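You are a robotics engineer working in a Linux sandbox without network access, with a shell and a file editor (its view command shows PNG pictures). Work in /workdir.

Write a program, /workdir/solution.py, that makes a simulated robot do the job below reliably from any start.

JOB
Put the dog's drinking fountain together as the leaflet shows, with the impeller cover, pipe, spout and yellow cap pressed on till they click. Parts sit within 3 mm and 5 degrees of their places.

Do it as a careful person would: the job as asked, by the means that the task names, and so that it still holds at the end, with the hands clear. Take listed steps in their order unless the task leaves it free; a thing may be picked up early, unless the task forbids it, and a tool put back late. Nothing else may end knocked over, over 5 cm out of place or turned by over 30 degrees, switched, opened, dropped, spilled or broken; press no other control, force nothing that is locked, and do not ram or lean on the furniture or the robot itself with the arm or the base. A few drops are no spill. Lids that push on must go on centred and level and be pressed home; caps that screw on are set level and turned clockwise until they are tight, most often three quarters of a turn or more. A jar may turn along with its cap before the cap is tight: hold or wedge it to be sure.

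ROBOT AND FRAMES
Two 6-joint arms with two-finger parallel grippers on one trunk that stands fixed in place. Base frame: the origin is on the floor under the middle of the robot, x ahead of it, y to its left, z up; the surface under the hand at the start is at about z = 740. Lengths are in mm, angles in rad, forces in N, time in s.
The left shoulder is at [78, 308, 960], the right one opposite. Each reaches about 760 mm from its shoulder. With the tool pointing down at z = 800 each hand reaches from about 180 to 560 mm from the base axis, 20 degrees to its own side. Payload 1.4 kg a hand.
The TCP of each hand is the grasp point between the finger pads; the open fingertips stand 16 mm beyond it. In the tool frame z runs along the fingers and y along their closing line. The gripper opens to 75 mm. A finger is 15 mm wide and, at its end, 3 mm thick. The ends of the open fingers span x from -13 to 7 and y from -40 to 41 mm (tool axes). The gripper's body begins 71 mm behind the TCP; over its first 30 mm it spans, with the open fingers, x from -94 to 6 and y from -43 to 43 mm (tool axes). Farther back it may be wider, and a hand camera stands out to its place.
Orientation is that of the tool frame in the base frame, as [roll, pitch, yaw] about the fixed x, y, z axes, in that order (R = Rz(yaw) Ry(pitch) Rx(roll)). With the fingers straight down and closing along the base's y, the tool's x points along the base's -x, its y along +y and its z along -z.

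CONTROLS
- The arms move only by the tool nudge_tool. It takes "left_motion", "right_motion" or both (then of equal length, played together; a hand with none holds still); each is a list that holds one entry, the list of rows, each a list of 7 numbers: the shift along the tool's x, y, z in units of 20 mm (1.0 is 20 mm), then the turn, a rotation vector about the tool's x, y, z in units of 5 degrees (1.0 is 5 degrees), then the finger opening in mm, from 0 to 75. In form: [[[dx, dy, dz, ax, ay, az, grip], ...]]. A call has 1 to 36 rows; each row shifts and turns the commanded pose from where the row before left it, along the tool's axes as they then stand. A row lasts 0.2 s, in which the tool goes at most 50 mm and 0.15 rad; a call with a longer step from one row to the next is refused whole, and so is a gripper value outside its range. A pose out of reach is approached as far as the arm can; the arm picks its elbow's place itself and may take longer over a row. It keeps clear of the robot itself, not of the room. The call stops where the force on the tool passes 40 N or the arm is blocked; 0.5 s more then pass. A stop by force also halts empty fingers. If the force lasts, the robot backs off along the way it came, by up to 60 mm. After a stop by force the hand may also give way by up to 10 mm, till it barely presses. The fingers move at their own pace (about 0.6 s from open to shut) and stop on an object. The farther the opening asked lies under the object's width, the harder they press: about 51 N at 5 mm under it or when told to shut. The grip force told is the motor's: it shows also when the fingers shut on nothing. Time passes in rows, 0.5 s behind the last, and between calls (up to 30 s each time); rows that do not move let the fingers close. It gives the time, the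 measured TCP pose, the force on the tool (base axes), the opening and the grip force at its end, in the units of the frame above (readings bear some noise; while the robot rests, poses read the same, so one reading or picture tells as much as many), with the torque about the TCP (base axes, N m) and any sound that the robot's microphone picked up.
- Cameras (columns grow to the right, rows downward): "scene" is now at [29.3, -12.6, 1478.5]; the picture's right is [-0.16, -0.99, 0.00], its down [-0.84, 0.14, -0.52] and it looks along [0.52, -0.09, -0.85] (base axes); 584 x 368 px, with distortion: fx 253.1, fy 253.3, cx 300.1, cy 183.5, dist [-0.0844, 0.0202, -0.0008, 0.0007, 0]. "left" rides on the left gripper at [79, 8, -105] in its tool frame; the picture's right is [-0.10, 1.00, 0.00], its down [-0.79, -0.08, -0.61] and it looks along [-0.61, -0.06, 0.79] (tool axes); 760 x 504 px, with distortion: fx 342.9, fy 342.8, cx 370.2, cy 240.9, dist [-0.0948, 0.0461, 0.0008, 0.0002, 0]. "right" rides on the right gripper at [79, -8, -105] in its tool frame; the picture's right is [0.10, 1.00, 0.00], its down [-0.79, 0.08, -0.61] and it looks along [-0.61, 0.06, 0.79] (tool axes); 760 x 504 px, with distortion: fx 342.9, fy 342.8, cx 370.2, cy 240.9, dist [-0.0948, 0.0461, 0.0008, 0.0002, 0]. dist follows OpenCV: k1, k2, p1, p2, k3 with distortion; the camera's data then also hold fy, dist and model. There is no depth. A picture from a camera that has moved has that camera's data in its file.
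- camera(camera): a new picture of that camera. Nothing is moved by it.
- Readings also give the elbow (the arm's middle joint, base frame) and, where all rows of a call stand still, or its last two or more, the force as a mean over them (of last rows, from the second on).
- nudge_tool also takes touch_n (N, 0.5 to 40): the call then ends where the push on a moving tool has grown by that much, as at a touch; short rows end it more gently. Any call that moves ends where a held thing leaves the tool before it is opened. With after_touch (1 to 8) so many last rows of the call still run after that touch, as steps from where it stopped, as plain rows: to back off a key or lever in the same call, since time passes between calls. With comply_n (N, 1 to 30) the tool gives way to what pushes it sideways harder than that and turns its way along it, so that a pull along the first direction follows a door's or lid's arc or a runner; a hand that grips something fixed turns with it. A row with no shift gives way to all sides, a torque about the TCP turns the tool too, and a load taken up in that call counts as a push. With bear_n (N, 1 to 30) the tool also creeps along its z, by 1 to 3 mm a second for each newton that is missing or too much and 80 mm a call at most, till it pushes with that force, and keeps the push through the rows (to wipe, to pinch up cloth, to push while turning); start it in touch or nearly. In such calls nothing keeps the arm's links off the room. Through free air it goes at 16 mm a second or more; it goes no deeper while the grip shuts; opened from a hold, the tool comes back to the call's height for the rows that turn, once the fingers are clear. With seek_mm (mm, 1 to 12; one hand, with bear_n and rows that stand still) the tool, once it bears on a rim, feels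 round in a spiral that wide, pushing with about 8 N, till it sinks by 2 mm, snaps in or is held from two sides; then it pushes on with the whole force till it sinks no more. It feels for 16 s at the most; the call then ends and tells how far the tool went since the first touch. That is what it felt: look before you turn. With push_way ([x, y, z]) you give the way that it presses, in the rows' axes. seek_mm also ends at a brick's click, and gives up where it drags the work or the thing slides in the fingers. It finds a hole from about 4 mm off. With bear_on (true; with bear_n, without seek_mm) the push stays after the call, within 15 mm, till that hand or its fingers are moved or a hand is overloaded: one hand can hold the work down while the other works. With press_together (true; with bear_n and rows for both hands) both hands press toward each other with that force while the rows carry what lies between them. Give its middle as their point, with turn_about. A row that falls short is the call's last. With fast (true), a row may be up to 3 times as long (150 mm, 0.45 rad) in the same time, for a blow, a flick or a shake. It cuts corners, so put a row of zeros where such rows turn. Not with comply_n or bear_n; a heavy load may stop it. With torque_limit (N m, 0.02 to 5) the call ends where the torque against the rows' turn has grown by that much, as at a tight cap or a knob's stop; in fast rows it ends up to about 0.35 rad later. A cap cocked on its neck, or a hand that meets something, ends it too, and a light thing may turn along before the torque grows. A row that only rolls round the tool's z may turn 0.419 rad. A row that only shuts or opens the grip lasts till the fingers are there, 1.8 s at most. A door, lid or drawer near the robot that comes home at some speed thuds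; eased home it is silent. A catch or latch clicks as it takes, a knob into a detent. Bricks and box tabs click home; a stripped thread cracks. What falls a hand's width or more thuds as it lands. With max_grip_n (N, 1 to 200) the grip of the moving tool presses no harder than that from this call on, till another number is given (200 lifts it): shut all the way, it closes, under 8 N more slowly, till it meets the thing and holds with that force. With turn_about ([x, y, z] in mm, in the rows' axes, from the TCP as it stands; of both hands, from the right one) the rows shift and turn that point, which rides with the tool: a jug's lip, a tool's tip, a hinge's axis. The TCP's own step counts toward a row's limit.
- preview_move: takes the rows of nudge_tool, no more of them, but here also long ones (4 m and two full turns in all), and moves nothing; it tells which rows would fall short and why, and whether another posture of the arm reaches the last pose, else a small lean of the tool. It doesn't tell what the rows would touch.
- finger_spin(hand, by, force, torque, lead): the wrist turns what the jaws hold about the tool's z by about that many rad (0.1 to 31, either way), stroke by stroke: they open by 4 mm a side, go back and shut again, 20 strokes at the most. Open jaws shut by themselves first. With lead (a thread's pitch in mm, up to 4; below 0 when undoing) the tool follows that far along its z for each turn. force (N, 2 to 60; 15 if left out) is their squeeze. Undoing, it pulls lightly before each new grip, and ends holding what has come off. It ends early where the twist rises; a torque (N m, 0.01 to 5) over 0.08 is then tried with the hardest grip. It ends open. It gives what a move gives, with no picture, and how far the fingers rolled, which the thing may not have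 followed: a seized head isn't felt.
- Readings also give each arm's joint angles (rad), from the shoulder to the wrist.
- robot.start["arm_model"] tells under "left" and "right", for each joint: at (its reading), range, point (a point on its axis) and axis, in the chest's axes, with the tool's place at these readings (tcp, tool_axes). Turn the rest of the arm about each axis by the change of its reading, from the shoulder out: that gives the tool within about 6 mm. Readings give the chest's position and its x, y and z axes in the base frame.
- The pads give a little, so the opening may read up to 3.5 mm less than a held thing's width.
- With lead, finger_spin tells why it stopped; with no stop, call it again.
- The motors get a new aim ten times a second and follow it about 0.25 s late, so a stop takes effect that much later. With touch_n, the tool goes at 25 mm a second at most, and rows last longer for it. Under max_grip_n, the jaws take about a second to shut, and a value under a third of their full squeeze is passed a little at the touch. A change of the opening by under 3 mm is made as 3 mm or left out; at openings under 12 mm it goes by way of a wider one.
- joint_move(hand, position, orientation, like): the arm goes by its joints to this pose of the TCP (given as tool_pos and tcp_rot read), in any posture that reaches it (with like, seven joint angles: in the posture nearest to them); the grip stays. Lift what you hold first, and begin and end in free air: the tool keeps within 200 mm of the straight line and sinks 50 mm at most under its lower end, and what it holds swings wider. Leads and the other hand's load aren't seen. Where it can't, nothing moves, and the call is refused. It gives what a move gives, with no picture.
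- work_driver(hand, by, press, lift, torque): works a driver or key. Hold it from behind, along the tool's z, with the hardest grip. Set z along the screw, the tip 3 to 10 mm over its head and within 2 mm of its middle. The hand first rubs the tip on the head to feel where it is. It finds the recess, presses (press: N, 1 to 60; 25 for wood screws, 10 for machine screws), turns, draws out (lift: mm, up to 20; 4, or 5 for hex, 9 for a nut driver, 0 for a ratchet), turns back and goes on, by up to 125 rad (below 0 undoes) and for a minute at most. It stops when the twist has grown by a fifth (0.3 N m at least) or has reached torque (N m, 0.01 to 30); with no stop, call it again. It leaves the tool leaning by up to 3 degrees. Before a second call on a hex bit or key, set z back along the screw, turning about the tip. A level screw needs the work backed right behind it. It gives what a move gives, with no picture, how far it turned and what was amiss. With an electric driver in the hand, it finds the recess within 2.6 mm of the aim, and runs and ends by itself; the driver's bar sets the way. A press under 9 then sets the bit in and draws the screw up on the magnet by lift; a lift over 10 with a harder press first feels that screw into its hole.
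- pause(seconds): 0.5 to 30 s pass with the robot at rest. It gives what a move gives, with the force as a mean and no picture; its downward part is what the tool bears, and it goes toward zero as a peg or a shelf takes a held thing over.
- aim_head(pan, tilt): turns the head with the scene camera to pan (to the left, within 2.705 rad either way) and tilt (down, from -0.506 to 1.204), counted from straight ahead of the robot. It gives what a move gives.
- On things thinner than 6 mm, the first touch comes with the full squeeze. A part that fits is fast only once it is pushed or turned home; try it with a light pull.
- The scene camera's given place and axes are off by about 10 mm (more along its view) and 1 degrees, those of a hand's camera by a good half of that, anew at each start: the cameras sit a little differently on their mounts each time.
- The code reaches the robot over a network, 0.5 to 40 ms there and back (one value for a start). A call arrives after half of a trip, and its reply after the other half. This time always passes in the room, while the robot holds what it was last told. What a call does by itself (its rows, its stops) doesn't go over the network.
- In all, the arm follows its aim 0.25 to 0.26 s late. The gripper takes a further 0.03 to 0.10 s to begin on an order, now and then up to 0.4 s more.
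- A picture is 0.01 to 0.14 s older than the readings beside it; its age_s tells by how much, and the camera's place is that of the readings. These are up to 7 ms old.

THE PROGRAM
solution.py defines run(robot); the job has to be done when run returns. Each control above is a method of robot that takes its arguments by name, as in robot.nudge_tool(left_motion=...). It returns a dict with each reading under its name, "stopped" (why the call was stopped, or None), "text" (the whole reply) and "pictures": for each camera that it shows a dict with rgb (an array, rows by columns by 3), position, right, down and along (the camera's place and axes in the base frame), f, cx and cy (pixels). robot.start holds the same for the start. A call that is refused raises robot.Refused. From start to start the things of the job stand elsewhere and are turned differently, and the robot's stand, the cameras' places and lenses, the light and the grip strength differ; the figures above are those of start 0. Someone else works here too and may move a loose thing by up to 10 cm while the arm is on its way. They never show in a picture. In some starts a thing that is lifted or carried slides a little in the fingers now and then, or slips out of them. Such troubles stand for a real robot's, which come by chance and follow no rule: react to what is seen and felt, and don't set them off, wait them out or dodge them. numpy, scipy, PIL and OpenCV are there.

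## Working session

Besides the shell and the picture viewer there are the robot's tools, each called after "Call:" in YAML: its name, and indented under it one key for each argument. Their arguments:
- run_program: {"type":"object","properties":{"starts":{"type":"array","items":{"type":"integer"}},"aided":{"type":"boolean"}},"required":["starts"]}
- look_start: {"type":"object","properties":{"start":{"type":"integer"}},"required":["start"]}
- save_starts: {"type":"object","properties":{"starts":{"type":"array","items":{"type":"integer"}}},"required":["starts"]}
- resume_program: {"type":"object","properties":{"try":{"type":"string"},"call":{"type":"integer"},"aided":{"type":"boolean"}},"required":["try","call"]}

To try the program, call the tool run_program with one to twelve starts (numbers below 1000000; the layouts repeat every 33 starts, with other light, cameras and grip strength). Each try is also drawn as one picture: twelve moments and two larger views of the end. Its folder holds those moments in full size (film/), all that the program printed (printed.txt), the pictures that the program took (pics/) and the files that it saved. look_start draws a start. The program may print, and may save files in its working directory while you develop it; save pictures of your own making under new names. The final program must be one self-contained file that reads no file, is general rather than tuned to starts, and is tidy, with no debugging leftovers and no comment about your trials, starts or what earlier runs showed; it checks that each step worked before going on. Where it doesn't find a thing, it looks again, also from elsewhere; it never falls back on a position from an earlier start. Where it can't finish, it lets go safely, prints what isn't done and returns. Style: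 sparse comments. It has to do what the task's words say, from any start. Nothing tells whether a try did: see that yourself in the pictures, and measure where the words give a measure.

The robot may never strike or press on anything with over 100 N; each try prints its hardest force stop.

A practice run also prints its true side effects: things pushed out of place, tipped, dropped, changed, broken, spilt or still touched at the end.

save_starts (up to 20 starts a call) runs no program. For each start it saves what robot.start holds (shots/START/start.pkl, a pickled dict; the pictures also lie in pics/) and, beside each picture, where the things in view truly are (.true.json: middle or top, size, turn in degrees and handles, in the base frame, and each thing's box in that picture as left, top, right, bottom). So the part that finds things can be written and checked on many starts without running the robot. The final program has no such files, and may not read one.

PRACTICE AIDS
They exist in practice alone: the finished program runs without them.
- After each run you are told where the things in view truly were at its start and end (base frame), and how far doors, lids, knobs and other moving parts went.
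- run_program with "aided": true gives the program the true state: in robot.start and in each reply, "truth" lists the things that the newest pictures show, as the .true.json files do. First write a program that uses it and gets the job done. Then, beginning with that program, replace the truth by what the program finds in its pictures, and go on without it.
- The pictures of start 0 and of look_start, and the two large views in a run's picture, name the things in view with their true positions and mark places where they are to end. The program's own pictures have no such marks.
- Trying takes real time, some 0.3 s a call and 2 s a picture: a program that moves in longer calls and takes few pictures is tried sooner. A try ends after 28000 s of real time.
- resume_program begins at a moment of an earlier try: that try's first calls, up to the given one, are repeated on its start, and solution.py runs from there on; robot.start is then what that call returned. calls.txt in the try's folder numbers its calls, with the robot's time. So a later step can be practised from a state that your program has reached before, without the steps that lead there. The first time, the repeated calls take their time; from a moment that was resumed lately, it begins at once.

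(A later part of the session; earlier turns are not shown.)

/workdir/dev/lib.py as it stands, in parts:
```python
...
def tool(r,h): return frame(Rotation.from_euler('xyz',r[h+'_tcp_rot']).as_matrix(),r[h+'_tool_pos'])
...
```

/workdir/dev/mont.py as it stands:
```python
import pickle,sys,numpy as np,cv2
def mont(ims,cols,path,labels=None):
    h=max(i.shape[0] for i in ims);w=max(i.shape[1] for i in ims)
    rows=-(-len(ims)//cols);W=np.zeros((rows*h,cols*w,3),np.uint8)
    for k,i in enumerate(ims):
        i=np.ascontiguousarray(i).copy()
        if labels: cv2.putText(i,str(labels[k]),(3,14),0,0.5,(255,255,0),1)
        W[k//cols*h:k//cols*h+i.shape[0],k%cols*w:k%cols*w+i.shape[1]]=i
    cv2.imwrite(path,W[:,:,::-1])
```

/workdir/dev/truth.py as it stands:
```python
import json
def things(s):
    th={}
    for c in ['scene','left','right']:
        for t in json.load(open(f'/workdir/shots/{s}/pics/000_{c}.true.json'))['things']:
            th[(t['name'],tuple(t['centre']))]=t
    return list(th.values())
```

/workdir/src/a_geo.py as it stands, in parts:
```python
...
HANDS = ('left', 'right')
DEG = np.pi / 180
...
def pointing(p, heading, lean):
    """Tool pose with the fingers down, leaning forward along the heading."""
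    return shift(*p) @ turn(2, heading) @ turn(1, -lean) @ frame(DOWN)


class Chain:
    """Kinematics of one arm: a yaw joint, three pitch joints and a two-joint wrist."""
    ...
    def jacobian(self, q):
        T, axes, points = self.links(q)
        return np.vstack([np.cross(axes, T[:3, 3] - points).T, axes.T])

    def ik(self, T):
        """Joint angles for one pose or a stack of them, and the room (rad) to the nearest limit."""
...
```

```bash
cd /workdir; cat > dev/t14.py <<'E'
from lib import *
res,col=pickle.load(open('out/t13.pkl','rb'))
st=pickle.load(open('shots/0/start.pkl','rb'));K={h:Chain(st,h) for h in HANDS}
G={}
for r in res:G.setdefault((r[0].split('start')[1],r[1]),[]).append(r)
W=np.array([1,1,1,150,150,150.]);U=np.array([1,1,1,57.3,57.3,57.3]);R=[];X=[]
for k,rs in G.items():
    if len(rs)<4:continue
    A=np.vstack([np.c_[K[k[1]].jacobian(r[2]),np.eye(6)[:,:3]]*W[:,None] for r in rs]);b=np.concatenate([r[3]*W for r in rs])
    x=np.linalg.solve(A.T@A+np.diag(1/np.array([.01,.01,.01,.04,.04,.04,15,15,15])**2),A.T@b);e=((b-A@x).reshape(-1,6)/W*U);R.append(e)
    c=K[k[1]];q0=c.ik(tool(pickle.load(open(f'shots/{int(k[0])%33}/start.pkl','rb')),k[1]))[0];q1=c.ik(pointing([400,c.base[1],800],0,0))[0]
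    X.append(np.r_[x[:6]/DEG,x[6:],c.jacobian(q0)[:3]@x[:6]+x[6:],c.jacobian(q1)[:3]@x[:6]+x[6:]])
    print(k,len(rs),X[-1][:9].round(1),'res',np.sqrt((e**2).mean(0)).round(1))
print(np.sqrt((np.vstack(R)**2).mean(0)),np.mean(X,0),np.std(X,0),sep='\n')
E
python dev/t14.py
```

```text
('33', 'left') 5 [  0.1   0.1  -0.4  -4.4   0.2  -1.2 -19.9  -3.3   2. ] res [0.3 0.8 1.5 0.2 0.3 0.1]
('33', 'right') 5 [ 0.4 -0.3  0.1  0.6  0.9  1.   2.8  0.8 -1.4] res [0.4 0.4 0.2 0.2 0.2 0.1]
('37', 'left') 7 [ 0.4 -0.3 -0.   0.9  2.1  0.5  5.2 -1.9 -3.2] res [0.3 0.5 1.  0.7 0.5 0.1]
('37', 'right') 10 [ 0.7 -0.4  1.  -0.5  1.1  2.6  1.8 -1.9  1.5] res [1.3 0.8 1.5 0.3 0.5 0.1]
('41', 'left') 7 [ 0.1 -0.5 -0.2 -1.2 -0.2 -0.2 -5.8  0.6 -3.6] res [0.5 0.9 0.8 0.2 0.3 0.1]
('41', 'right') 10 [ -0.4  -0.1  -0.4  -2.5  -1.6   0.  -11.8  -2.2   0.3] res [0.7 0.5 0.6 0.4 0.2 0.2]
('42', 'left') 7 [ 0.2  0.2 -0.1 -0.   0.4  1.7  0.7  1.  -0.6] res [0.3 0.7 1.  0.2 0.2 0.2]
('42', 'right') 10 [ 0.4 -0.3  0.4  1.9  1.   1.7  8.4 -0.2 -2.2] res [0.4 0.8 0.6 0.3 0.3 0.1]
('35', 'right') 5 [ 0.7 -0.5 -0.2 -0.5  1.9  0.6 -2.1  1.3 -2.8] res [0.5 0.9 1.  0.4 0.4 0.1]
('40', 'right') 5 [-0.5 -0.3 -0.1  3.9 -1.1 -1.1 17.3  2.1 -5.7] res [0.8 0.5 0.3 0.4 0.3 0.3]
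('44', 'right') 5 [-0.3 -0.4  0.4 -0.  -1.1  2.2  2.3 -2.3 -1.8] res [0.9 1.1 0.5 0.2 0.3 0.2]
('47', 'right') 5 [  0.   -0.2  -0.5  -3.2  -1.2   5.6 -15.2  -5.7   0. ] res [0.5 0.3 0.9 0.1 0.1 0.1]
('48', 'right') 5 [-0.8 -0.8 -0.3 -2.1 -2.9 -0.5 -9.2 -1.9 -3.7] res [0.3 1.  1.1 0.3 0.4 0.1]
('49', 'right') 5 [ 0.3 -0.9  0.4 -1.   0.4 -4.3 -1.5  1.9 -2.9] res [0.9 0.8 0.8 0.3 0.4 0.1]
('52', 'right') 5 [ 0.5 -0.3  0.4  1.5  1.1  1.7  8.3 -2.5 -2.7] res [0.7 0.7 0.5 0.3 0.3 0.1]
('54', 'right') 5 [-0.1  0.   0.2  1.6 -1.3  3.9  8.  -5.3 -0.7] res [0.2 0.5 0.4 0.4 0.3 0.2]
('65', 'right') 5 [ 0.4  0.1 -0.1 -0.6 -0.1 -1.8 -1.2 -2.1 -0.3] res [0.3 0.3 0.3 0.3 0.1 0.2]
[0.67 0.72 0.88 0.33 0.33 0.15]
[ 0.12 -0.28  0.03 -0.33 -0.01  0.73 -0.69 -1.28 -1.63 -0.13  0.5  -0.75  1.24  0.34 -0.42]
[0.41 0.28 0.39 1.97 1.31 2.23 9.17 2.27 1.95 1.67 3.92 0.78 1.5  1.13 0.53]
```

```bash
cd /workdir; ls; ls src dev runs | head -100
```

```text
dev
out
pics
runs
shots
solution.py
src
start0
dev:
__pycache__
ba.py
ba2.py
base.py
e1.py
e2.py
e3.py
e4.py
e5.py
head.py
kin.py
layouts.py
layouts2.py
lib.py
mk.sh
mont.py
shapes0.py
shapes1.py
t1.py
t10.py
t11.py
t12.py
t13.py
t14.py
t2.py
t3.py
t4.py
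t5.py
t6.py
t7.py
t8.py
t9.py
truth.py
vis.py

runs:
002_start1
004_start0
005_start0
006_start0
007_start17
008_start17
009_start17
010_start33
010_start37
010_start41
010_start42
011_start35
011_start37
011_start40
011_start41
011_start42
011_start44
011_start47
011_start48
011_start49
011_start52
011_start54
011_start65

src:
a_geo.py
b_shapes.py
c_vision.py
d_arm.py
```

```bash
cd /workdir; cat src/a_geo.py src/b_shapes.py
```

```text
"""Puts the dog's drinking fountain together."""
import cv2
import numpy as np
from scipy import ndimage
from scipy.spatial.transform import Rotation

HANDS = ('left', 'right')
DEG = np.pi / 180
UP = np.array([0., 0., 1.])
DOWN = np.diag([-1., 1., -1.])


# ---------------------------------------------------------------- frames

def rod(v):
    return cv2.Rodrigues(np.asarray(v, float))[0]


def rotvec(R):
    return Rotation.from_matrix(R).as_rotvec()


def norm(v):
    return np.linalg.norm(v, axis=-1)


def unit(v):
    return v / (norm(v)[..., None] + 1e-12)


def skew(v):
    return np.cross(np.eye(3), v)


def frame(R=np.eye(3), p=(0, 0, 0)):
    T = np.eye(4)
    T[:3, :3], T[:3, 3] = R, p
    return T


def shift(*p):
    return frame(p=p)


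def turn(axis, angle):
    return frame(rod(np.eye(3)[axis] * angle))


def inv(T):
    return frame(T[:3, :3].T, -T[:3, :3].T @ T[:3, 3])


def app(T, X):
    return X @ T[:3, :3].T + T[:3, 3]


def nudged(T, x):
    """T shifted by x[:3] and turned about its own origin by x[3:], in the outer axes."""
    return frame(rod(x[3:]) @ T[:3, :3], T[:3, 3] + x[:3])


def between(A, B):
    return np.r_[B[:3, 3] - A[:3, 3], rotvec(B[:3, :3] @ A[:3, :3].T)]


def lever(d):
    """Carries a small motion over to a point that lies d away."""
    A = np.eye(6)
    A[:3, 3:] = -skew(d)
    return A


def tilt(T):
    return np.arccos(np.clip(T[2, 2], -1, 1))


def aligned(T, axis=UP):
    """T turned the shortest way till its z lies along axis."""
    c = np.cross(T[:3, 2], axis)
    if norm(c) < 1e-9:
        c = T[:3, 0] * 1e-9
    return frame(rod(c / norm(c) * np.arctan2(norm(c), T[:3, 2] @ axis)) @ T[:3, :3], T[:3, 3])


def pointing(p, heading, lean):
    """Tool pose with the fingers down, leaning forward along the heading."""
    return shift(*p) @ turn(2, heading) @ turn(1, -lean) @ frame(DOWN)


class Chain:
    """Kinematics of one arm: a yaw joint, three pitch joints and a two-joint wrist."""
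    JOINTS = [0, 1, 3, 4, 5, 6]

    def __init__(self, start, hand):
        m = start['arm_model'][hand]
        self.limits = np.array(m['range'])[self.JOINTS]
        self.axes = np.array(m['axis'])[self.JOINTS]
        self.points = np.array(m['point'])[self.JOINTS] + start['chest position']
        self.home = frame(Rotation.from_matrix(np.array(m['tool_axes']).T).as_matrix(),
                          np.add(m['tcp'], start['chest position']))
        self.home, self.axes, self.points = self.links(-np.array(m['at'])[self.JOINTS])
        self.axes, self.home[:3, :3] = np.rint(self.axes), np.rint(self.home[:3, :3])
        self.points[1:, 1] = self.points[0, 1]
        self.points[4] = self.points[5] = self.points[5, 0], self.points[0, 1], self.points[5, 2]
        self.base = self.points[0, :2]

    def links(self, q):
        T, axes, points = np.eye(4), [], []
        for a, p, angle in zip(self.axes, self.points, q):
            axes.append(T[:3, :3] @ a)
            points.append(app(T, p))
            R = rod(unit(a) * angle)
            T = T @ frame(R, p - R @ p)
        return T @ self.home, np.array(axes), np.array(points)

    def fk(self, q):
        return self.links(q)[0]

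    def jacobian(self, q):
        T, axes, points = self.links(q)
        return np.vstack([np.cross(axes, T[:3, 3] - points).T, axes.T])

    def ik(self, T):
        """Joint angles for one pose or a stack of them, and the room (rad) to the nearest limit."""
        P, side = self.points, self.axes[0, 2]
        R = T[..., :3, :3]
        w = T[..., :3, 3] + R @ app(inv(self.home), P[5]) - [*self.base, P[1, 2]]
        yaw = np.arctan2(w[..., 1], w[..., 0])
        ahead = np.cos(yaw)[..., None] * R[..., 0, :] + np.sin(yaw)[..., None] * R[..., 1, :]
        across = np.cos(yaw) * R[..., 1, 2] - np.sin(yaw) * R[..., 0, 2]
        pitch = np.arctan2(ahead[..., 2], R[..., 2, 2]) % (2 * np.pi)
        pin = np.cos(pitch)[..., None] * ahead - np.sin(pitch)[..., None] * R[..., 2, :]
        upper, fore, palm = (complex(*(P[j] - P[i])[[2, 0]]) for i, j in ((1, 2), (2, 3), (3, 5)))
        goal = w[..., 2] + 1j * (np.hypot(w[..., 0], w[..., 1]) - P[1, 0] + P[0, 0]) - palm * np.exp(1j * pitch)
        c = (abs(goal) ** 2 - abs(upper) ** 2 - abs(fore) ** 2) / (2 * abs(upper * fore))
        bend = np.arccos(np.clip(c, -1, 1))
        elbow = bend - np.angle(fore / upper)
        shoulder = np.angle(goal / (upper + fore * np.exp(1j * elbow)))
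        q = np.stack([side * yaw, shoulder, elbow, pitch - shoulder - elbow, np.arccos(np.clip(side * across, -1, 1)),
                      np.arctan2(-side * pin[..., 1], pin[..., 0])], -1)
        room = np.minimum(q - self.limits[:, 0], self.limits[:, 1] - q).min(-1)
        return q, np.minimum(room, np.where(c < 1, bend / 2, 1 - c) - 0.15)


# ---------------------------------------------------------------- shapes

# Mean and spread of log(red / green), log(blue / green) and log(brightness), against the table.
COLOURS = {
    'sky': ((-.42, .25, -.4), (.2, .15, .6)),
    'black': ((0, .05, -1.5), (.12, .15, .5)),
    'white': ((0, 0, 0), (.05, .07, .3)),
    'grey': ((0, .05, -.4), (.05, .07, .3)),
    'steel': ((0, .05, -.15), (.05, .07, .3)),
    'blue': ((-.6, .65, -.9), (.3, .25, .5)),
    'green': ((-.45, -.7, -.9), (.25, .3, .5)),
    'teal': ((-1, 0, -.8), (.4, .15, .5)),
    'yellow': ((.2, -1.3, -.5), (.12, .4, .5)),
    'wood': ((.25, -.45, -.3), (.1, .15, .4)),
    'table': ((0, 0, -.05), (.05, .06, .25)),
}
WAYS = 8
CHANNEL = {name: WAYS + i for i, name in enumerate(COLOURS)}
PLAIN, ROUND, SHARP = 0, 1, 2


class Lathe:
    """A solid of revolution. Rows (r, z, kind of edge[, colour from here on]) run out, up and back in."""

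    def __init__(self, rows, x=0.):
        self.at = np.array([x, 0., 0.])
        self.a = np.array([row[:2] for row in rows], float)
        self.edge = np.array([row[2] for row in rows])
        self.paint, colour = [], None
        for row in rows:
            colour = row[3] if len(row) > 3 else colour
            self.paint.append(CHANNEL.get(colour))
        self.d = np.roll(self.a, -1, 0) - self.a
        self.length = norm(self.d)
        self.normal = self.d[:, ::-1] * [1, -1] / self.length[:, None]
        self.convex = (np.roll(self.normal, 1, 0) * self.d).sum(1) < 0

    def features(self, eye, step):
        """Rows of point, tangent and channel (-1 on an edge, else its colour) that face the eye."""
        eye = eye - self.at
        rho, toward = np.hypot(*eye[:2]) + 1e-9, np.arctan2(eye[1], eye[0])
        limit = self.normal[:, 0] * self.a[:, 0] - self.normal[:, 1] * (eye[2] - self.a[:, 1])
        out = []

        def circle(r, gap):
            n = int(np.clip(2 * np.pi * r / gap, 6, 120))
            return (np.arange(n) + .5) * 2 * np.pi / n

        def facing(i, angle, by=0.):
            return self.normal[i, 0] * rho * np.cos(angle) > limit[i] + by

        def add(rz, angle, along, channel):
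            c, s = np.cos(angle + toward), np.sin(angle + toward)
            t = (-s, c, 0) if along is None else (along[0] * c, along[0] * s, along[1])
            out.append(np.stack(np.broadcast_arrays(rz[..., 0] * c, rz[..., 0] * s, rz[..., 1], *t, channel), -1))

        for i, rz in enumerate(self.a):
            if self.edge[i]:
                angle = circle(rz[0], step)
                below, above = facing(i - 1, angle), facing(i, angle)
                add(rz, angle[(below != above) & self.convex[i] | below & above & (self.edge[i] == SHARP)], None, -1)
            n = int(self.length[i] / step + .5)
            if n and self.edge[i] and self.edge[(i + 1) % len(self.a)] and abs(limit[i]) < self.normal[i, 0] * rho:
                side = np.arccos(limit[i] / (self.normal[i, 0] * rho))
                for angle in (side, -side):
                    add(rz + (np.arange(n)[:, None] + .5) / n * self.d[i], angle, unit(self.d[i]), -1)
            if self.paint[i] and self.length[i] > .6 * step:
                gap = max(step, self.a[:, 0].max() / 4)
                n = int(self.length[i] / gap) + 1
                for f in (np.arange(n) + .5) / n:
                    angle = circle(rz[0] + f * self.d[i, 0], gap)
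                    add(rz + f * self.d[i], angle[facing(i, angle, .25 * norm(eye))], None, self.paint[i])
        out = np.vstack(out)
        out[:, :3] += self.at
        return out

    def hides(self, eye, X, slack):
        """Whether the solid stands between the eye and each point."""
        e, D = eye - self.at, X - eye
        A, B, C = (D[:, :2] ** 2).sum(1)[:, None], (D[:, :2] @ e[:2])[:, None], e[:2] @ e[:2]
        nr, nz = self.normal.T
        k, dz = nr * self.a[:, 0] + nz * (self.a[:, 1] - e[2]), D[:, 2:]
        a, b = nr ** 2 * A - (nz * dz) ** 2, nr ** 2 * B + k * nz * dz
        flat = abs(nr) < 1e-6
        disc = np.where(flat, 0, b * b - a * (nr ** 2 * C - k ** 2))
        hidden = np.zeros(len(X), bool)
        with np.errstate(all='ignore'):
            for t in ((-b + np.sqrt(disc)) / a, (-b - np.sqrt(disc)) / a):
                r, z = np.sqrt(A * t * t + 2 * B * t + C) - self.a[:, 0], e[2] + t * dz - self.a[:, 1]
                along = nr * z - nz * r
                hidden |= ((t > 0) & (t < 1 - slack / norm(D)[:, None]) & (along >= 0) & (along <= self.length)
                           & (abs(nr * r + nz * z) < 1e-3) & (flat | (disc > 1e-7 * b * b))).any(1)
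        return hidden

    def distance(self, X):
        """From points to the solid; below zero inside it."""
        X = X - self.at
        p = np.c_[np.hypot(X[:, 0], X[:, 1]), X[:, 2]][:, None] - self.a
        f = np.clip((p * self.d).sum(2) / self.length ** 2, 0, 1)
        gap = norm(p - f[..., None] * self.d)[:, self.a[:, 0] * 2 + self.d[:, 0] > 0].min(1)
        crosses = ((p[..., 1] < 0) != (p[..., 1] < self.d[:, 1])) & ((p * self.normal).sum(2) * self.d[:, 1] < 0)
        return np.where(crosses.sum(1) % 2, -gap, gap)


class Shape:
    """A part: its solids, and the radius and band of heights where it is gripped."""

    def __init__(self, name, lathes, grip=None):
        self.name, self.lathes = name, lathes
        self.radius, self.height = lathes[0].a.max(0)
        self.middle = UP * self.height / 2
        self.reach = np.hypot(self.radius, self.height / 2)
        self.grip = grip

    def features(self, eye, step):
        F = np.vstack([lathe.features(eye, step) for lathe in self.lathes])
        return F[~self.hides(eye, F[:, :3], .4)]

    def hides(self, eye, X, slack):
        return np.any([lathe.hides(eye, X, slack) for lathe in self.lathes], 0)

    def distance(self, X):
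        return np.min([lathe.distance(X) for lathe in self.lathes], 0)

    def lowest(self, R):
        r, z = self.lathes[0].a.T
        return (z * R[2, 2] - r * np.hypot(R[2, 0], R[2, 1])).min()

    def resting(self, xy, floor, R=np.eye(3)):
        """Pose with the middle over xy and the lowest point on the floor."""
        return frame(R, [*(xy - (R @ self.middle)[:2]), floor - self.lowest(R)])


SEAT_OFFSET = 52.
SEAT = [(21.5, 3.8, PLAIN), (24.4, 3.8, ROUND), (24.4, 9.6, SHARP), (22.7, 9.6, ROUND), (21.5, 7.8, SHARP)]
BASIN = Shape('basin', [Lathe([
    (0, 0, PLAIN), (86, 0, PLAIN), (87.6, 3, ROUND), (90.1, 6, ROUND, 'sky'), (94, 30, ROUND), (95.8, 79, ROUND),
    (95.8, 90, ROUND), (94.5, 92, SHARP), (91.4, 92, SHARP), (89.9, 66, SHARP), (82.9, 66, SHARP), (80, 12, PLAIN),
    (76, 8, PLAIN), (25.5, 8, ROUND), (25.5, 17, SHARP), (23.5, 17, ROUND), (21.7, 14.8, SHARP), (21.7, 8, PLAIN),
    (0, 8, PLAIN)])])
MOTOR = Shape('motor', [Lathe([
    (0, 0, PLAIN, 'black'), (19.8, 0, ROUND), (20.5, .5, SHARP), (20.5, 23.7, SHARP), (12.5, 23.7, ROUND),
    (12.5, 26, ROUND), (11.5, 28, SHARP), (8.9, 28, SHARP), (7.9, 26.5, PLAIN), (7.9, 10, PLAIN), (0, 10, PLAIN)])],
    (20.8, 12, 23))
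IMPELLER = Shape('impeller', [Lathe([
    (0, 0, PLAIN, 'black'), (6.5, 0, ROUND), (7.2, .6, SHARP), (7.2, 18.1, ROUND, 'white'), (11.1, 18.1, SHARP),
    (11.1, 20, ROUND), (8, 20, PLAIN), (8, 28, PLAIN), (0, 29, PLAIN)])], (11, 16, 28))
COVER = Shape('impeller cover', [Lathe([
    (13, 0, SHARP, 'grey'), (16.2, 0, ROUND), (16.9, .5, SHARP), (16.9, 17.4, ROUND), (15.6, 19, SHARP),
    (5.3, 19, SHARP), (5.3, 29.8, ROUND), (4.4, 31, ROUND, None), (3.2, 31, SHARP), (3.2, 17, PLAIN),
    (13, 17, PLAIN)])], (16.9, 5, 17))
RING = Shape('foam ring', [Lathe([
    (17.7, 1, SHARP, 'blue'), (19, 0, PLAIN), (27.1, 0, ROUND), (27.9, .9, SHARP), (27.9, 22.9, SHARP),
    (27, 24, ROUND), (17.7, 24, SHARP, None)])], (27.9, 6, 23))
PIPE = Shape('pipe', [Lathe([
    (6, 0, SHARP, 'white'), (8.2, 0, ROUND), (8.8, .3, SHARP), (8.8, 75, ROUND), (7.6, 77, ROUND, None),
    (6.3, 77, SHARP)])], (8.8, 40, 70))
PLATE = Shape('filter plate', [Lathe([
    (9.6, 2.3, SHARP, 'white'), (12, 0, PLAIN), (88, 0, PLAIN), (89, 3.2, ROUND), (89, 3.8, SHARP), (15, 3.8, SHARP),
    (15, 22.8, ROUND), (14, 24, SHARP, None), (9.6, 24, SHARP)]), Lathe(SEAT, SEAT_OFFSET), Lathe(SEAT, -SEAT_OFFSET)],
    (15, 9, 23))
FILTER = Shape('carbon filter', [Lathe([
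    (0, 0, PLAIN, 'green'), (20, 0, ROUND), (20.9, 1, SHARP), (20.9, 16.7, SHARP), (19.5, 18, ROUND),
    (17.4, 18, SHARP, 'black'), (0, 18, PLAIN)])], (20.9, 7.5, 17))
DISH = Shape('dish', [Lathe([
    (9.8, 6.9, SHARP, 'steel'), (12, 0, PLAIN), (90, 0, PLAIN), (97.1, 5.9, ROUND), (97.1, 11.9, SHARP),
    (93, 11.9, PLAIN), (90, 8.2, PLAIN), (17.9, 8.2, SHARP), (17.9, 24.6, SHARP), (17.1, 26, ROUND, None),
    (9.8, 26, SHARP)])], (17.9, 11.5, 25))
SPOUT = Shape('spout', [Lathe([
    (0, 0, PLAIN, 'teal'), (24.6, 0, ROUND), (25.8, .7, SHARP), (25.8, 10.3, ROUND), (23.7, 14.8, ROUND),
    (21.8, 16, ROUND), (14.6, 19.5, ROUND), (4.8, 19.9, SHARP), (4.8, 26.5, ROUND), (3.9, 28, ROUND, None),
    (2.9, 28, SHARP), (2.9, 19, PLAIN), (0, 19, PLAIN)])], (25.8, 1.5, 11))
CAP = Shape('yellow cap', [Lathe([
    (0, 10, PLAIN), (5, 10, PLAIN), (5, 0, SHARP, 'yellow'), (9.9, 0, ROUND), (10.9, .7, SHARP), (10.9, 11.8, ROUND),
    (9, 16, SHARP), (0, 16, PLAIN)])], (10.9, 2.5, 13))

TIP = 16.5
FINGER = [(TIP, -6, 2.5), (0, -23, 5.2), (-13, -38, 7.6), (-37, -62, 17.5), (-50, -88, 23), (-68, -88, 28)]
HAND = [(-94, 8, 46, -65, -101), (-80, -8, 36, -101, -240), (8, 66, 15, -100, -128), (64, 95, 22, -89, -122)]


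def hand_blocks(width):
    """The fingers, body, wrist and camera as convex blocks of eight corners, in the tool frame."""
    blocks = [[(x, side * (width / 2 + y), z) for z, far, thick in pair for x in (7, far) for y in (0, thick)]
              for side in (1, -1) for pair in zip(FINGER, FINGER[1:])]
    blocks += [[(x, y, z) for z in (z0, z1) for x in (x0, x1) for y in (-half, half)] for x0, x1, half, z0, z1 in HAND]
    return np.array(blocks, float).reshape(-1, 2, 2, 2, 3)


def hand_points(width):
    points = []
    for block in hand_blocks(width):
        f = [np.linspace(0, 1, int(norm(np.diff(block, axis=i)).max() / 13) + 2) for i in range(3)]
        grid = np.einsum('ai,bj,ck,ijkx->abcx', *(np.c_[1 - t, t] for t in f), block)
        grid[1:-1, 1:-1, 1:-1] = np.nan
        points.append(grid[~np.isnan(grid[..., 0])])
    return np.vstack(points)


class Fingers:
    """The edges of the open fingers, by which a hand's camera is placed on its mount."""
    LINES = [[(7, 2.3, 14), (7, 5.2, 0), (7, 7.6, -13), (7, 12.6, -24.6), (7, 18.6, -40), (7, 23.8, -52)],
             [(-2, 0, 14.6), (-15.5, .1, 2.2), (-25.3, .65, -8.6), (-35.1, 1.3, -19), (-45, 1.9, -30)],
             [(7, .3, TIP), (7, 1.8, TIP)]]
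    middle, reach = np.zeros(3), 60.

    def __init__(self, width):
        lines = [np.add(line, [0, width / 2, 0]) * [1, side, 1] for line in self.LINES for side in (1, -1)]
        self.rows = np.array([[*(a + f * (b - a)), *unit(b - a), -1] for line in lines for a, b in zip(line, line[1:])
                              for f in np.linspace(.1, .9, 5)])

    def features(self, eye, step):
        return self.rows
```

```bash
cd /workdir; cat src/c_vision.py src/d_arm.py dev/lib.py
```

```text
# ---------------------------------------------------------------- vision

class View:
    """One picture, with maps of its edges by direction and of its colours."""

    def __init__(self, picture, white=None):
        self.rgb = picture['rgb']
        self.focal = np.array([picture['f'], picture['fy']])
        self.centre = np.array([picture['cx'], picture['cy']])
        self.dist = [float(k) for k in picture['dist']]
        self.T = frame(Rotation.from_matrix(np.c_[picture['right'], picture['down'], picture['along']]).as_matrix(),
                       picture['position'])
        self.size = np.array(self.rgb.shape[1::-1])
        self.open = np.ones(self.rgb.shape[:2], np.uint8)
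        self.image = cv2.GaussianBlur(self.rgb.astype(np.float32), (0, 0), .7)
        self.maps = np.zeros((WAYS + len(COLOURS), *self.open.shape), np.uint8)
        self.map_edges()
        if white is not None:
            self.map_colours(white)

    def map_edges(self):
        smooth = cv2.GaussianBlur(self.image, (0, 0), .7)
        gx, gy = cv2.Sobel(smooth, -1, 1, 0, scale=1 / 8), cv2.Sobel(smooth, -1, 0, 1, scale=1 / 8)
        xx, xy, yy = (cv2.transform(a * b, np.ones((1, 3))) for a, b in ((gx, gx), (gx, gy), (gy, gy)))
        self.faint = 1.5 + 2 * np.sqrt(np.percentile((xx + yy)[::4, ::4], 30))
        for k in range(WAYS):
            c, s = np.float32([np.cos(k * np.pi / WAYS), np.sin(k * np.pi / WAYS)])
            across = c * c * xx + 2 * c * s * xy + s * s * yy
            strength = np.maximum(across - 2 * (xx + yy - across), 0) / (xx + yy + np.float32(self.faint ** 2))
            self.maps[k] = 255 * cv2.GaussianBlur(strength, (0, 0), 1.)

    def tones(self, white):
        logs = np.log(cv2.GaussianBlur(self.image, (0, 0), 1.) / np.float32(white) + np.float32(.04))
        return cv2.transform(logs, np.array([[1, -1, 0], [0, -1, 1], [1 / 3, 1 / 3, 1 / 3]]))

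    def map_colours(self, white):
        tones = self.tones(white)
        for name, (mean, spread) in COLOURS.items():
            off = cv2.transform(tones, np.c_[np.eye(3), -np.array(mean)] / np.array(spread)[:, None])
            self.maps[CHANNEL[name]] = 255 / (1 + cv2.transform(off * off, np.ones((1, 3)) / 5) ** 3)

    def project(self, X):
        Y = (X - self.T[:3, 3].astype(X.dtype)) @ self.T[:3, :3].astype(X.dtype)
        z = np.maximum(Y[..., 2], 1)
        x, y = Y[..., 0] / z, Y[..., 1] / z
        k1, k2, p1, p2, _ = self.dist
        r = np.minimum(x * x + y * y, 3)
        g = 1 + r * (k1 + k2 * r) + 2 * (p1 * y + p2 * x)
        return np.stack([x * g + p2 * r, y * g + p1 * r], -1) * self.focal.astype(X.dtype) + self.centre.astype(X.dtype)

    def cover(self, blocks, margin):
        """Marks what these convex blocks hide."""
        for block in blocks.reshape(-1, 8, 3):
            a, b = np.triu_indices(8, 1)
            X = np.linspace(block[a], block[b], 7).reshape(-1, 3)
            X = X[app(inv(self.T), X)[:, 2] > 12]
            if len(X):
                hull = cv2.convexHull(np.rint(self.project(X)).astype(np.int32))
                cv2.fillConvexPoly(self.open, hull, 0)
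                cv2.polylines(self.open, [hull], True, 0, 2 * margin)

    def index(self, u):
        """Flat index of each pixel, and whether it lies in the picture."""
        x, y = (np.clip(u[..., i] + .5, 1, self.size[i] - 2).astype(np.int32) for i in (0, 1))
        return y * int(self.size[0]) + x, (x > 1) & (y > 1) & (x < self.size[0] - 2) & (y < self.size[1] - 2)

    def shows(self, X):
        i, inside = self.index(self.project(X))
        return inside & (self.open.ravel()[i] > 0)

    def peaks(self, u, n, reach):
        """Offsets along the normals n at which edges cross them, and how clear each is (0 to 1)."""
        offsets = np.arange(-reach - 1, reach + 1.1, .5)
        line = u[:, None] + offsets[:, None] * n[:, None]
        left, middle, right = (cv2.remap(self.image, (line + a * n[:, None, ::-1] * [1, -1]).astype(np.float32), None,
                                         cv2.INTER_CUBIC, borderMode=cv2.BORDER_REPLICATE) for a in (-1.2, 0, 1.2))
        profile = (left + middle + right) / 3
        g = norm(profile[:, 2:] - profile[:, :-2])
        before, g, after = g[:, :-2], g[:, 1:-1], g[:, 2:]
        where = offsets[2:-2] + .25 * np.clip((before - after) / np.minimum(before - 2 * g + after, -1e-6), -1, 1)
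        clear = g * g / (g * g + self.faint ** 2 + 2 * norm(left - right)[:, 2:-2] ** 2 / 2.4 ** 2)
        return where, clear * ((g > before) & (g >= after)) * (.4 + .6 * g / (g.max(1, keepdims=True) + 1e-6))


class Outline:
    """What a view would show of a shape in a pose: edge points with their normals, and coloured points."""

    def __init__(self, view, shape, T, others=(), in_front=None, pixels=4.):
        self.view, self.T = view, T
        eye = view.T[:3, 3]
        self.range = norm(app(T, shape.middle) - eye)
        F = shape.features(app(inv(T), eye), pixels * self.range / view.focal[0])
        X = app(T, F[:, :3])
        seen = view.shows(X)
        if in_front:
            seen |= in_front(X) & view.index(view.project(X))[1]
        for other in others:
            back = inv(other.T)
            ray, to = unit(X - eye), app(other.T, other.shape.middle) - eye
            near = seen & (norm(np.cross(ray, to)) < other.shape.reach)
            if near.any():
                seen[near] = ~other.shape.hides(app(back, eye), app(back, X[near]), 1.5)
        self.edge = F[seen, 6] < 0
        self.count = self.edge.sum()
        self.share = self.count / max((F[:, 6] < 0).sum(), 1)
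        self.X = X[seen]
        self.u = view.project(self.X)
        self.slope = np.stack([view.project(self.X + .01 * e) - self.u for e in np.eye(3)], -1) / .01
        self.normal = unit(np.einsum('nij,nj->ni', self.slope, F[seen, 3:6] @ T[:3, :3].T))[:, ::-1] * [1, -1]
        way = np.rint(np.arctan2(self.normal[:, 1], self.normal[:, 0]) * WAYS / np.pi) % WAYS
        self.channel = np.where(self.edge, way, F[seen, 6]).astype(np.int32)
        self.motion = np.concatenate([self.slope, np.cross((self.X - T[:3, 3])[:, None], self.slope)], 2)
        self.weight = np.where(self.edge, 1 / max(self.count, 1), 1 / max(len(self.X) - self.count, 1))

    def match(self, u, keep=slice(None), masked=True):
        """How well the picture bears out the edges and the colours at these pixels (each 0 to 1)."""
        i, ok = self.view.index(u)
        if masked:
            ok &= self.view.open.ravel()[i] > 0
        value = self.view.maps.ravel()[i + self.channel[keep] * self.view.open.size] * ok
        edge = self.edge[keep]
        return [value[..., k].sum(-1) / (255. * max(k.sum(), 1)) for k in (edge, ~edge)]

    def explore(self, prior, masked):
        """The small motion within the prior that matches best, by annealed sampling."""
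        rng = np.random.default_rng(0)
        keep = rng.permutation(len(self.X))[:160]
        motion = self.motion[keep].reshape(-1, 6)
        spread, stiff = motion.T @ motion / len(motion), np.linalg.inv(prior)
        wide = np.sqrt(np.trace(spread @ prior))
        best, scatter = np.zeros((1, 6)), 1.7 * prior
        for n, pixels in ((int(np.clip(40 * wide ** 2, 300, 6000)), 2.), (900, 1.), (600, .5), (300, .5)):
            x = np.repeat(best, n // len(best), 0)
            x = np.vstack([best, x + rng.standard_normal(x.shape) @ np.linalg.cholesky(scatter).T])
            edges, colours = self.match(self.u[keep] + (x @ motion.T).reshape(len(x), -1, 2), keep, masked)
            score = edges + .4 * colours - .004 * ((x @ stiff) * x).sum(1)
            best = x[np.argsort(-score)[:n // 100 + 5]]
            scatter = np.linalg.inv(2 * stiff + spread / pixels ** 2)
        return best[0]


class Fit:
    """The pose of a shape that best explains one view, near a guess with a covariance."""

    def __init__(self, view, shape, guess, prior, others=(), in_front=None):
        self.T, self.support, self.colour, self.score, self.count, self.share = guess, 0., 0., 0., 0, 0.
        stiff = np.linalg.inv(prior)
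        for blur in (None, 1.5, .8):
            line = Outline(view, shape, self.T, others, in_front)
            self.count, self.share = line.count, line.share
            if line.count < 10:
                return
            if blur is None:
                self.T = nudged(guess, line.explore(prior, in_front is None))
                continue
            n = line.normal[line.edge]
            where, clear = view.peaks(line.u[line.edge], n, 4)
            slope = np.einsum('ni,nij->nj', n, line.motion[line.edge])
            x, gone = np.zeros(6), between(guess, self.T)
            for sigma in np.linspace(blur, .6 * blur + .2, 4):
                weight = clear * np.exp(-.5 * ((where - (slope @ x)[:, None]) / sigma) ** 2)
                total = weight.sum(1)
                trust = total / (total + .2) * 4 / (1 + line.count / 50)
                self.information = slope.T @ (slope * trust[:, None])
                pull = slope.T @ (trust * (weight * where).sum(1) / (total + 1e-9))
                x = np.linalg.solve(self.information + stiff, pull - stiff @ gone)
            self.T = nudged(self.T, x)
        self.moved = between(guess, self.T)
        self.surprise = self.moved @ stiff @ self.moved
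        self.support = weight.max(1).mean()
        self.colour = line.match(line.u, masked=False)[1] if line.count < len(line.X) else .7
        self.score = self.support * (.4 + .6 * self.colour)
        self.range, self.ray = line.range, unit(app(self.T, shape.middle) - view.T[:3, 3])
        self.pull = stiff @ self.moved


# ---------------------------------------------------------------- arms

class Stopped(Exception):
    pass


class Arm:
    """Moves one arm through joint angles, leading each joint by the lag it has shown."""
    GIVE = np.array([1., 2., .6, .6, 2., 1.])

    def __init__(self, link, hand):
        self.link, self.hand = link, hand
        self.chain = Chain(link.robot.start, hand)
        self.aim = self.q
        self.grip = 75.
        self.sag = np.zeros(6)
        self.friction = np.array([.003, .007, .005, .006, .004, .004])

    def read(self, name):
        return np.array(self.link.reading[f'{self.hand}_{name}'], float)

    @property
    def pose(self):
        return frame(Rotation.from_euler('xyz', self.read('tcp_rot')).as_matrix(), self.read('tool_pos'))

    @property
    def q(self):
        return self.chain.ik(self.pose)[0]

    @property
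    def width(self):
        return float(self.read('width'))

    def send(self, aims, step, rest=0, **options):
        poses, last = [self.chain.fk(self.aim)], self.aim
        for aim in aims:
            d = between(poses[-1], self.chain.fk(aim))
            n = int(max(norm(d[:3]) / step, norm(d[3:]) * 330 / step, abs(aim - last).max() * 200 / step)) + 1
            poses += [self.chain.fk(q) for q in np.linspace(last, aim, n + 1)[1:]]
            last = aim
        steps = [inv(a) @ b for a, b in zip(poses, poses[1:])] + [np.eye(4)] * rest
        rows = [[*map(float, s[:3, 3] / 20), *map(float, rotvec(s[:3, :3]) / (5 * DEG)), self.grip] for s in steps]
        self.aim = last
        for i in range(0, len(rows), 36):
            reply = self.link.call('nudge_tool', **{self.hand + '_motion': [rows[i:i + 36]]}, **options)
            if reply['stopped']:
                self.aim = self.q + self.sag
                raise Stopped(reply['stopped'])

    def lag(self, travel):
        return self.sag + np.clip(self.GIVE * travel, -self.friction, self.friction)

    def move(self, path, step=36., free=True):
        stops = [self.q, *path]
        self.send([b + self.lag(b - a) for a, b in zip(stops, stops[1:])], step)
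        if free:
            q = self.q
            travel = q - stops[-2]
            miss = self.aim - q - self.lag(travel)
            sense = np.sign(travel) * (abs(self.GIVE * travel) > self.friction)
            self.friction = np.clip(self.friction + 0.08 * sense * np.clip(miss, -.01, .01), .001, .025)
            self.sag = self.sag + 0.45 * miss

    def fingers(self, width, force=None):
        self.grip = float(np.clip(width, 0, 75))
        self.send([], 1, rest=1, **({'max_grip_n': force} if force else {}))


class Link:
    """The robot and its latest readings."""

    def __init__(self, robot):
        self.robot, self.reading, self.sounds = robot, robot.start, []

    def call(self, control, **arguments):
        self.reading = getattr(self.robot, control)(**arguments)
        return self.reading

    def picture(self, hand):
        return self.robot.camera(camera=hand)['pictures'][hand]
import sys,pickle,json,glob,time,os
sys.path.insert(0,'/workdir/dev')
import numpy as np,cv2
np.set_printoptions(suppress=True,precision=2,linewidth=200)
for f in sorted(glob.glob('/workdir/src/[a-z]_*.py')): exec(compile(open(f).read(),f,'exec'))
from mont import mont
from truth import things
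NAMES={'fountain basin':BASIN,'pump motor':MOTOR,'pump impeller':IMPELLER,'impeller cover':COVER,'foam ring':RING,'riser pipe':PIPE,'filter plate':PLATE,'carbon filter':FILTER,'drinking dish':DISH,'dome spout':SPOUT,'spout cap':CAP}
def tool(r,h): return frame(Rotation.from_euler('xyz',r[h+'_tcp_rot']).as_matrix(),r[h+'_tool_pos'])
def loadpic(path):
    j=json.load(open(path+'.json'));j['rgb']=cv2.imread(path+'.png')[:,:,::-1].copy();return j
class B0:
    def __init__(s,shape,T,tilt=0):s.shape=shape;s.T=T;s.tilt=tilt
def truebodies(s):
    return [B0(NAMES[t['name']],frame(rod([0,0,t['yaw']*DEG]),np.array(t['centre'])-NAMES[t['name']].middle),t['tilt']) for t in things(s%33) if t['name'] in NAMES]
def draw(v,items,f=1,box=None,mask=False):
    im=v.rgb.copy()
    if mask: im[v.open==0]=im[v.open==0]//2+np.array([60,0,60],np.uint8)
    x0,y0,x1,y1=box or(0,0,im.shape[1],im.shape[0])
    M=np.array([[f,0,(0.5-x0)*f-0.5],[0,f,(0.5-y0)*f-0.5]])
    im=cv2.warpAffine(im,M,(int((x1-x0)*f),int((y1-y0)*f)),flags=cv2.INTER_CUBIC)
    for o in items:
        for p,e in zip(o.u@M[:,:2].T+M[:,2],o.edge):
            if e:cv2.circle(im,(int(p[0]*16),int(p[1]*16)),12,(255,0,0),-1,cv2.LINE_AA,4)
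    return np.ascontiguousarray(im[::-1,::-1])
def calib(pic,T,w):
    v=View(pic);M0=inv(T)@v.T;v.T=M0;L=lever(-M0[:3,3]);f=Fit(v,Fingers(w),np.eye(4),L@np.diag([5.]*3+[.01]*3)**2@L.T);return M0,inv(f.T)@M0
def surveyset(d):
    """list of (hand, picture, tool pose, width, mount) from a run's pics folder"""
    out=[];s=int(d.split('start')[-1]);st=pickle.load(open(f'/workdir/shots/{s%33}/start.pkl','rb'));M={}
    for h in HANDS:
        M0=inv(tool(st,h))@View(st['pictures'][h]).T;p=loadpic(f'{d}/pics/000_{h}');T=View(p).T@inv(M0);M[h]=M0,calib(p,T,75)[1]
    for f in sorted(glob.glob(d+'/pics/*.png')):
        h=f[:-4].split('_')[-1]
        if h in HANDS:
            p=loadpic(f[:-4]);out.append((h,p,frame(Rotation.from_matrix(np.c_[p['right'],p['down'],p['along']]).as_matrix(),p['position'])@inv(M[h][0]),75 if '/000_' in f else 0,M[h][1]))
    return s,st,out
```

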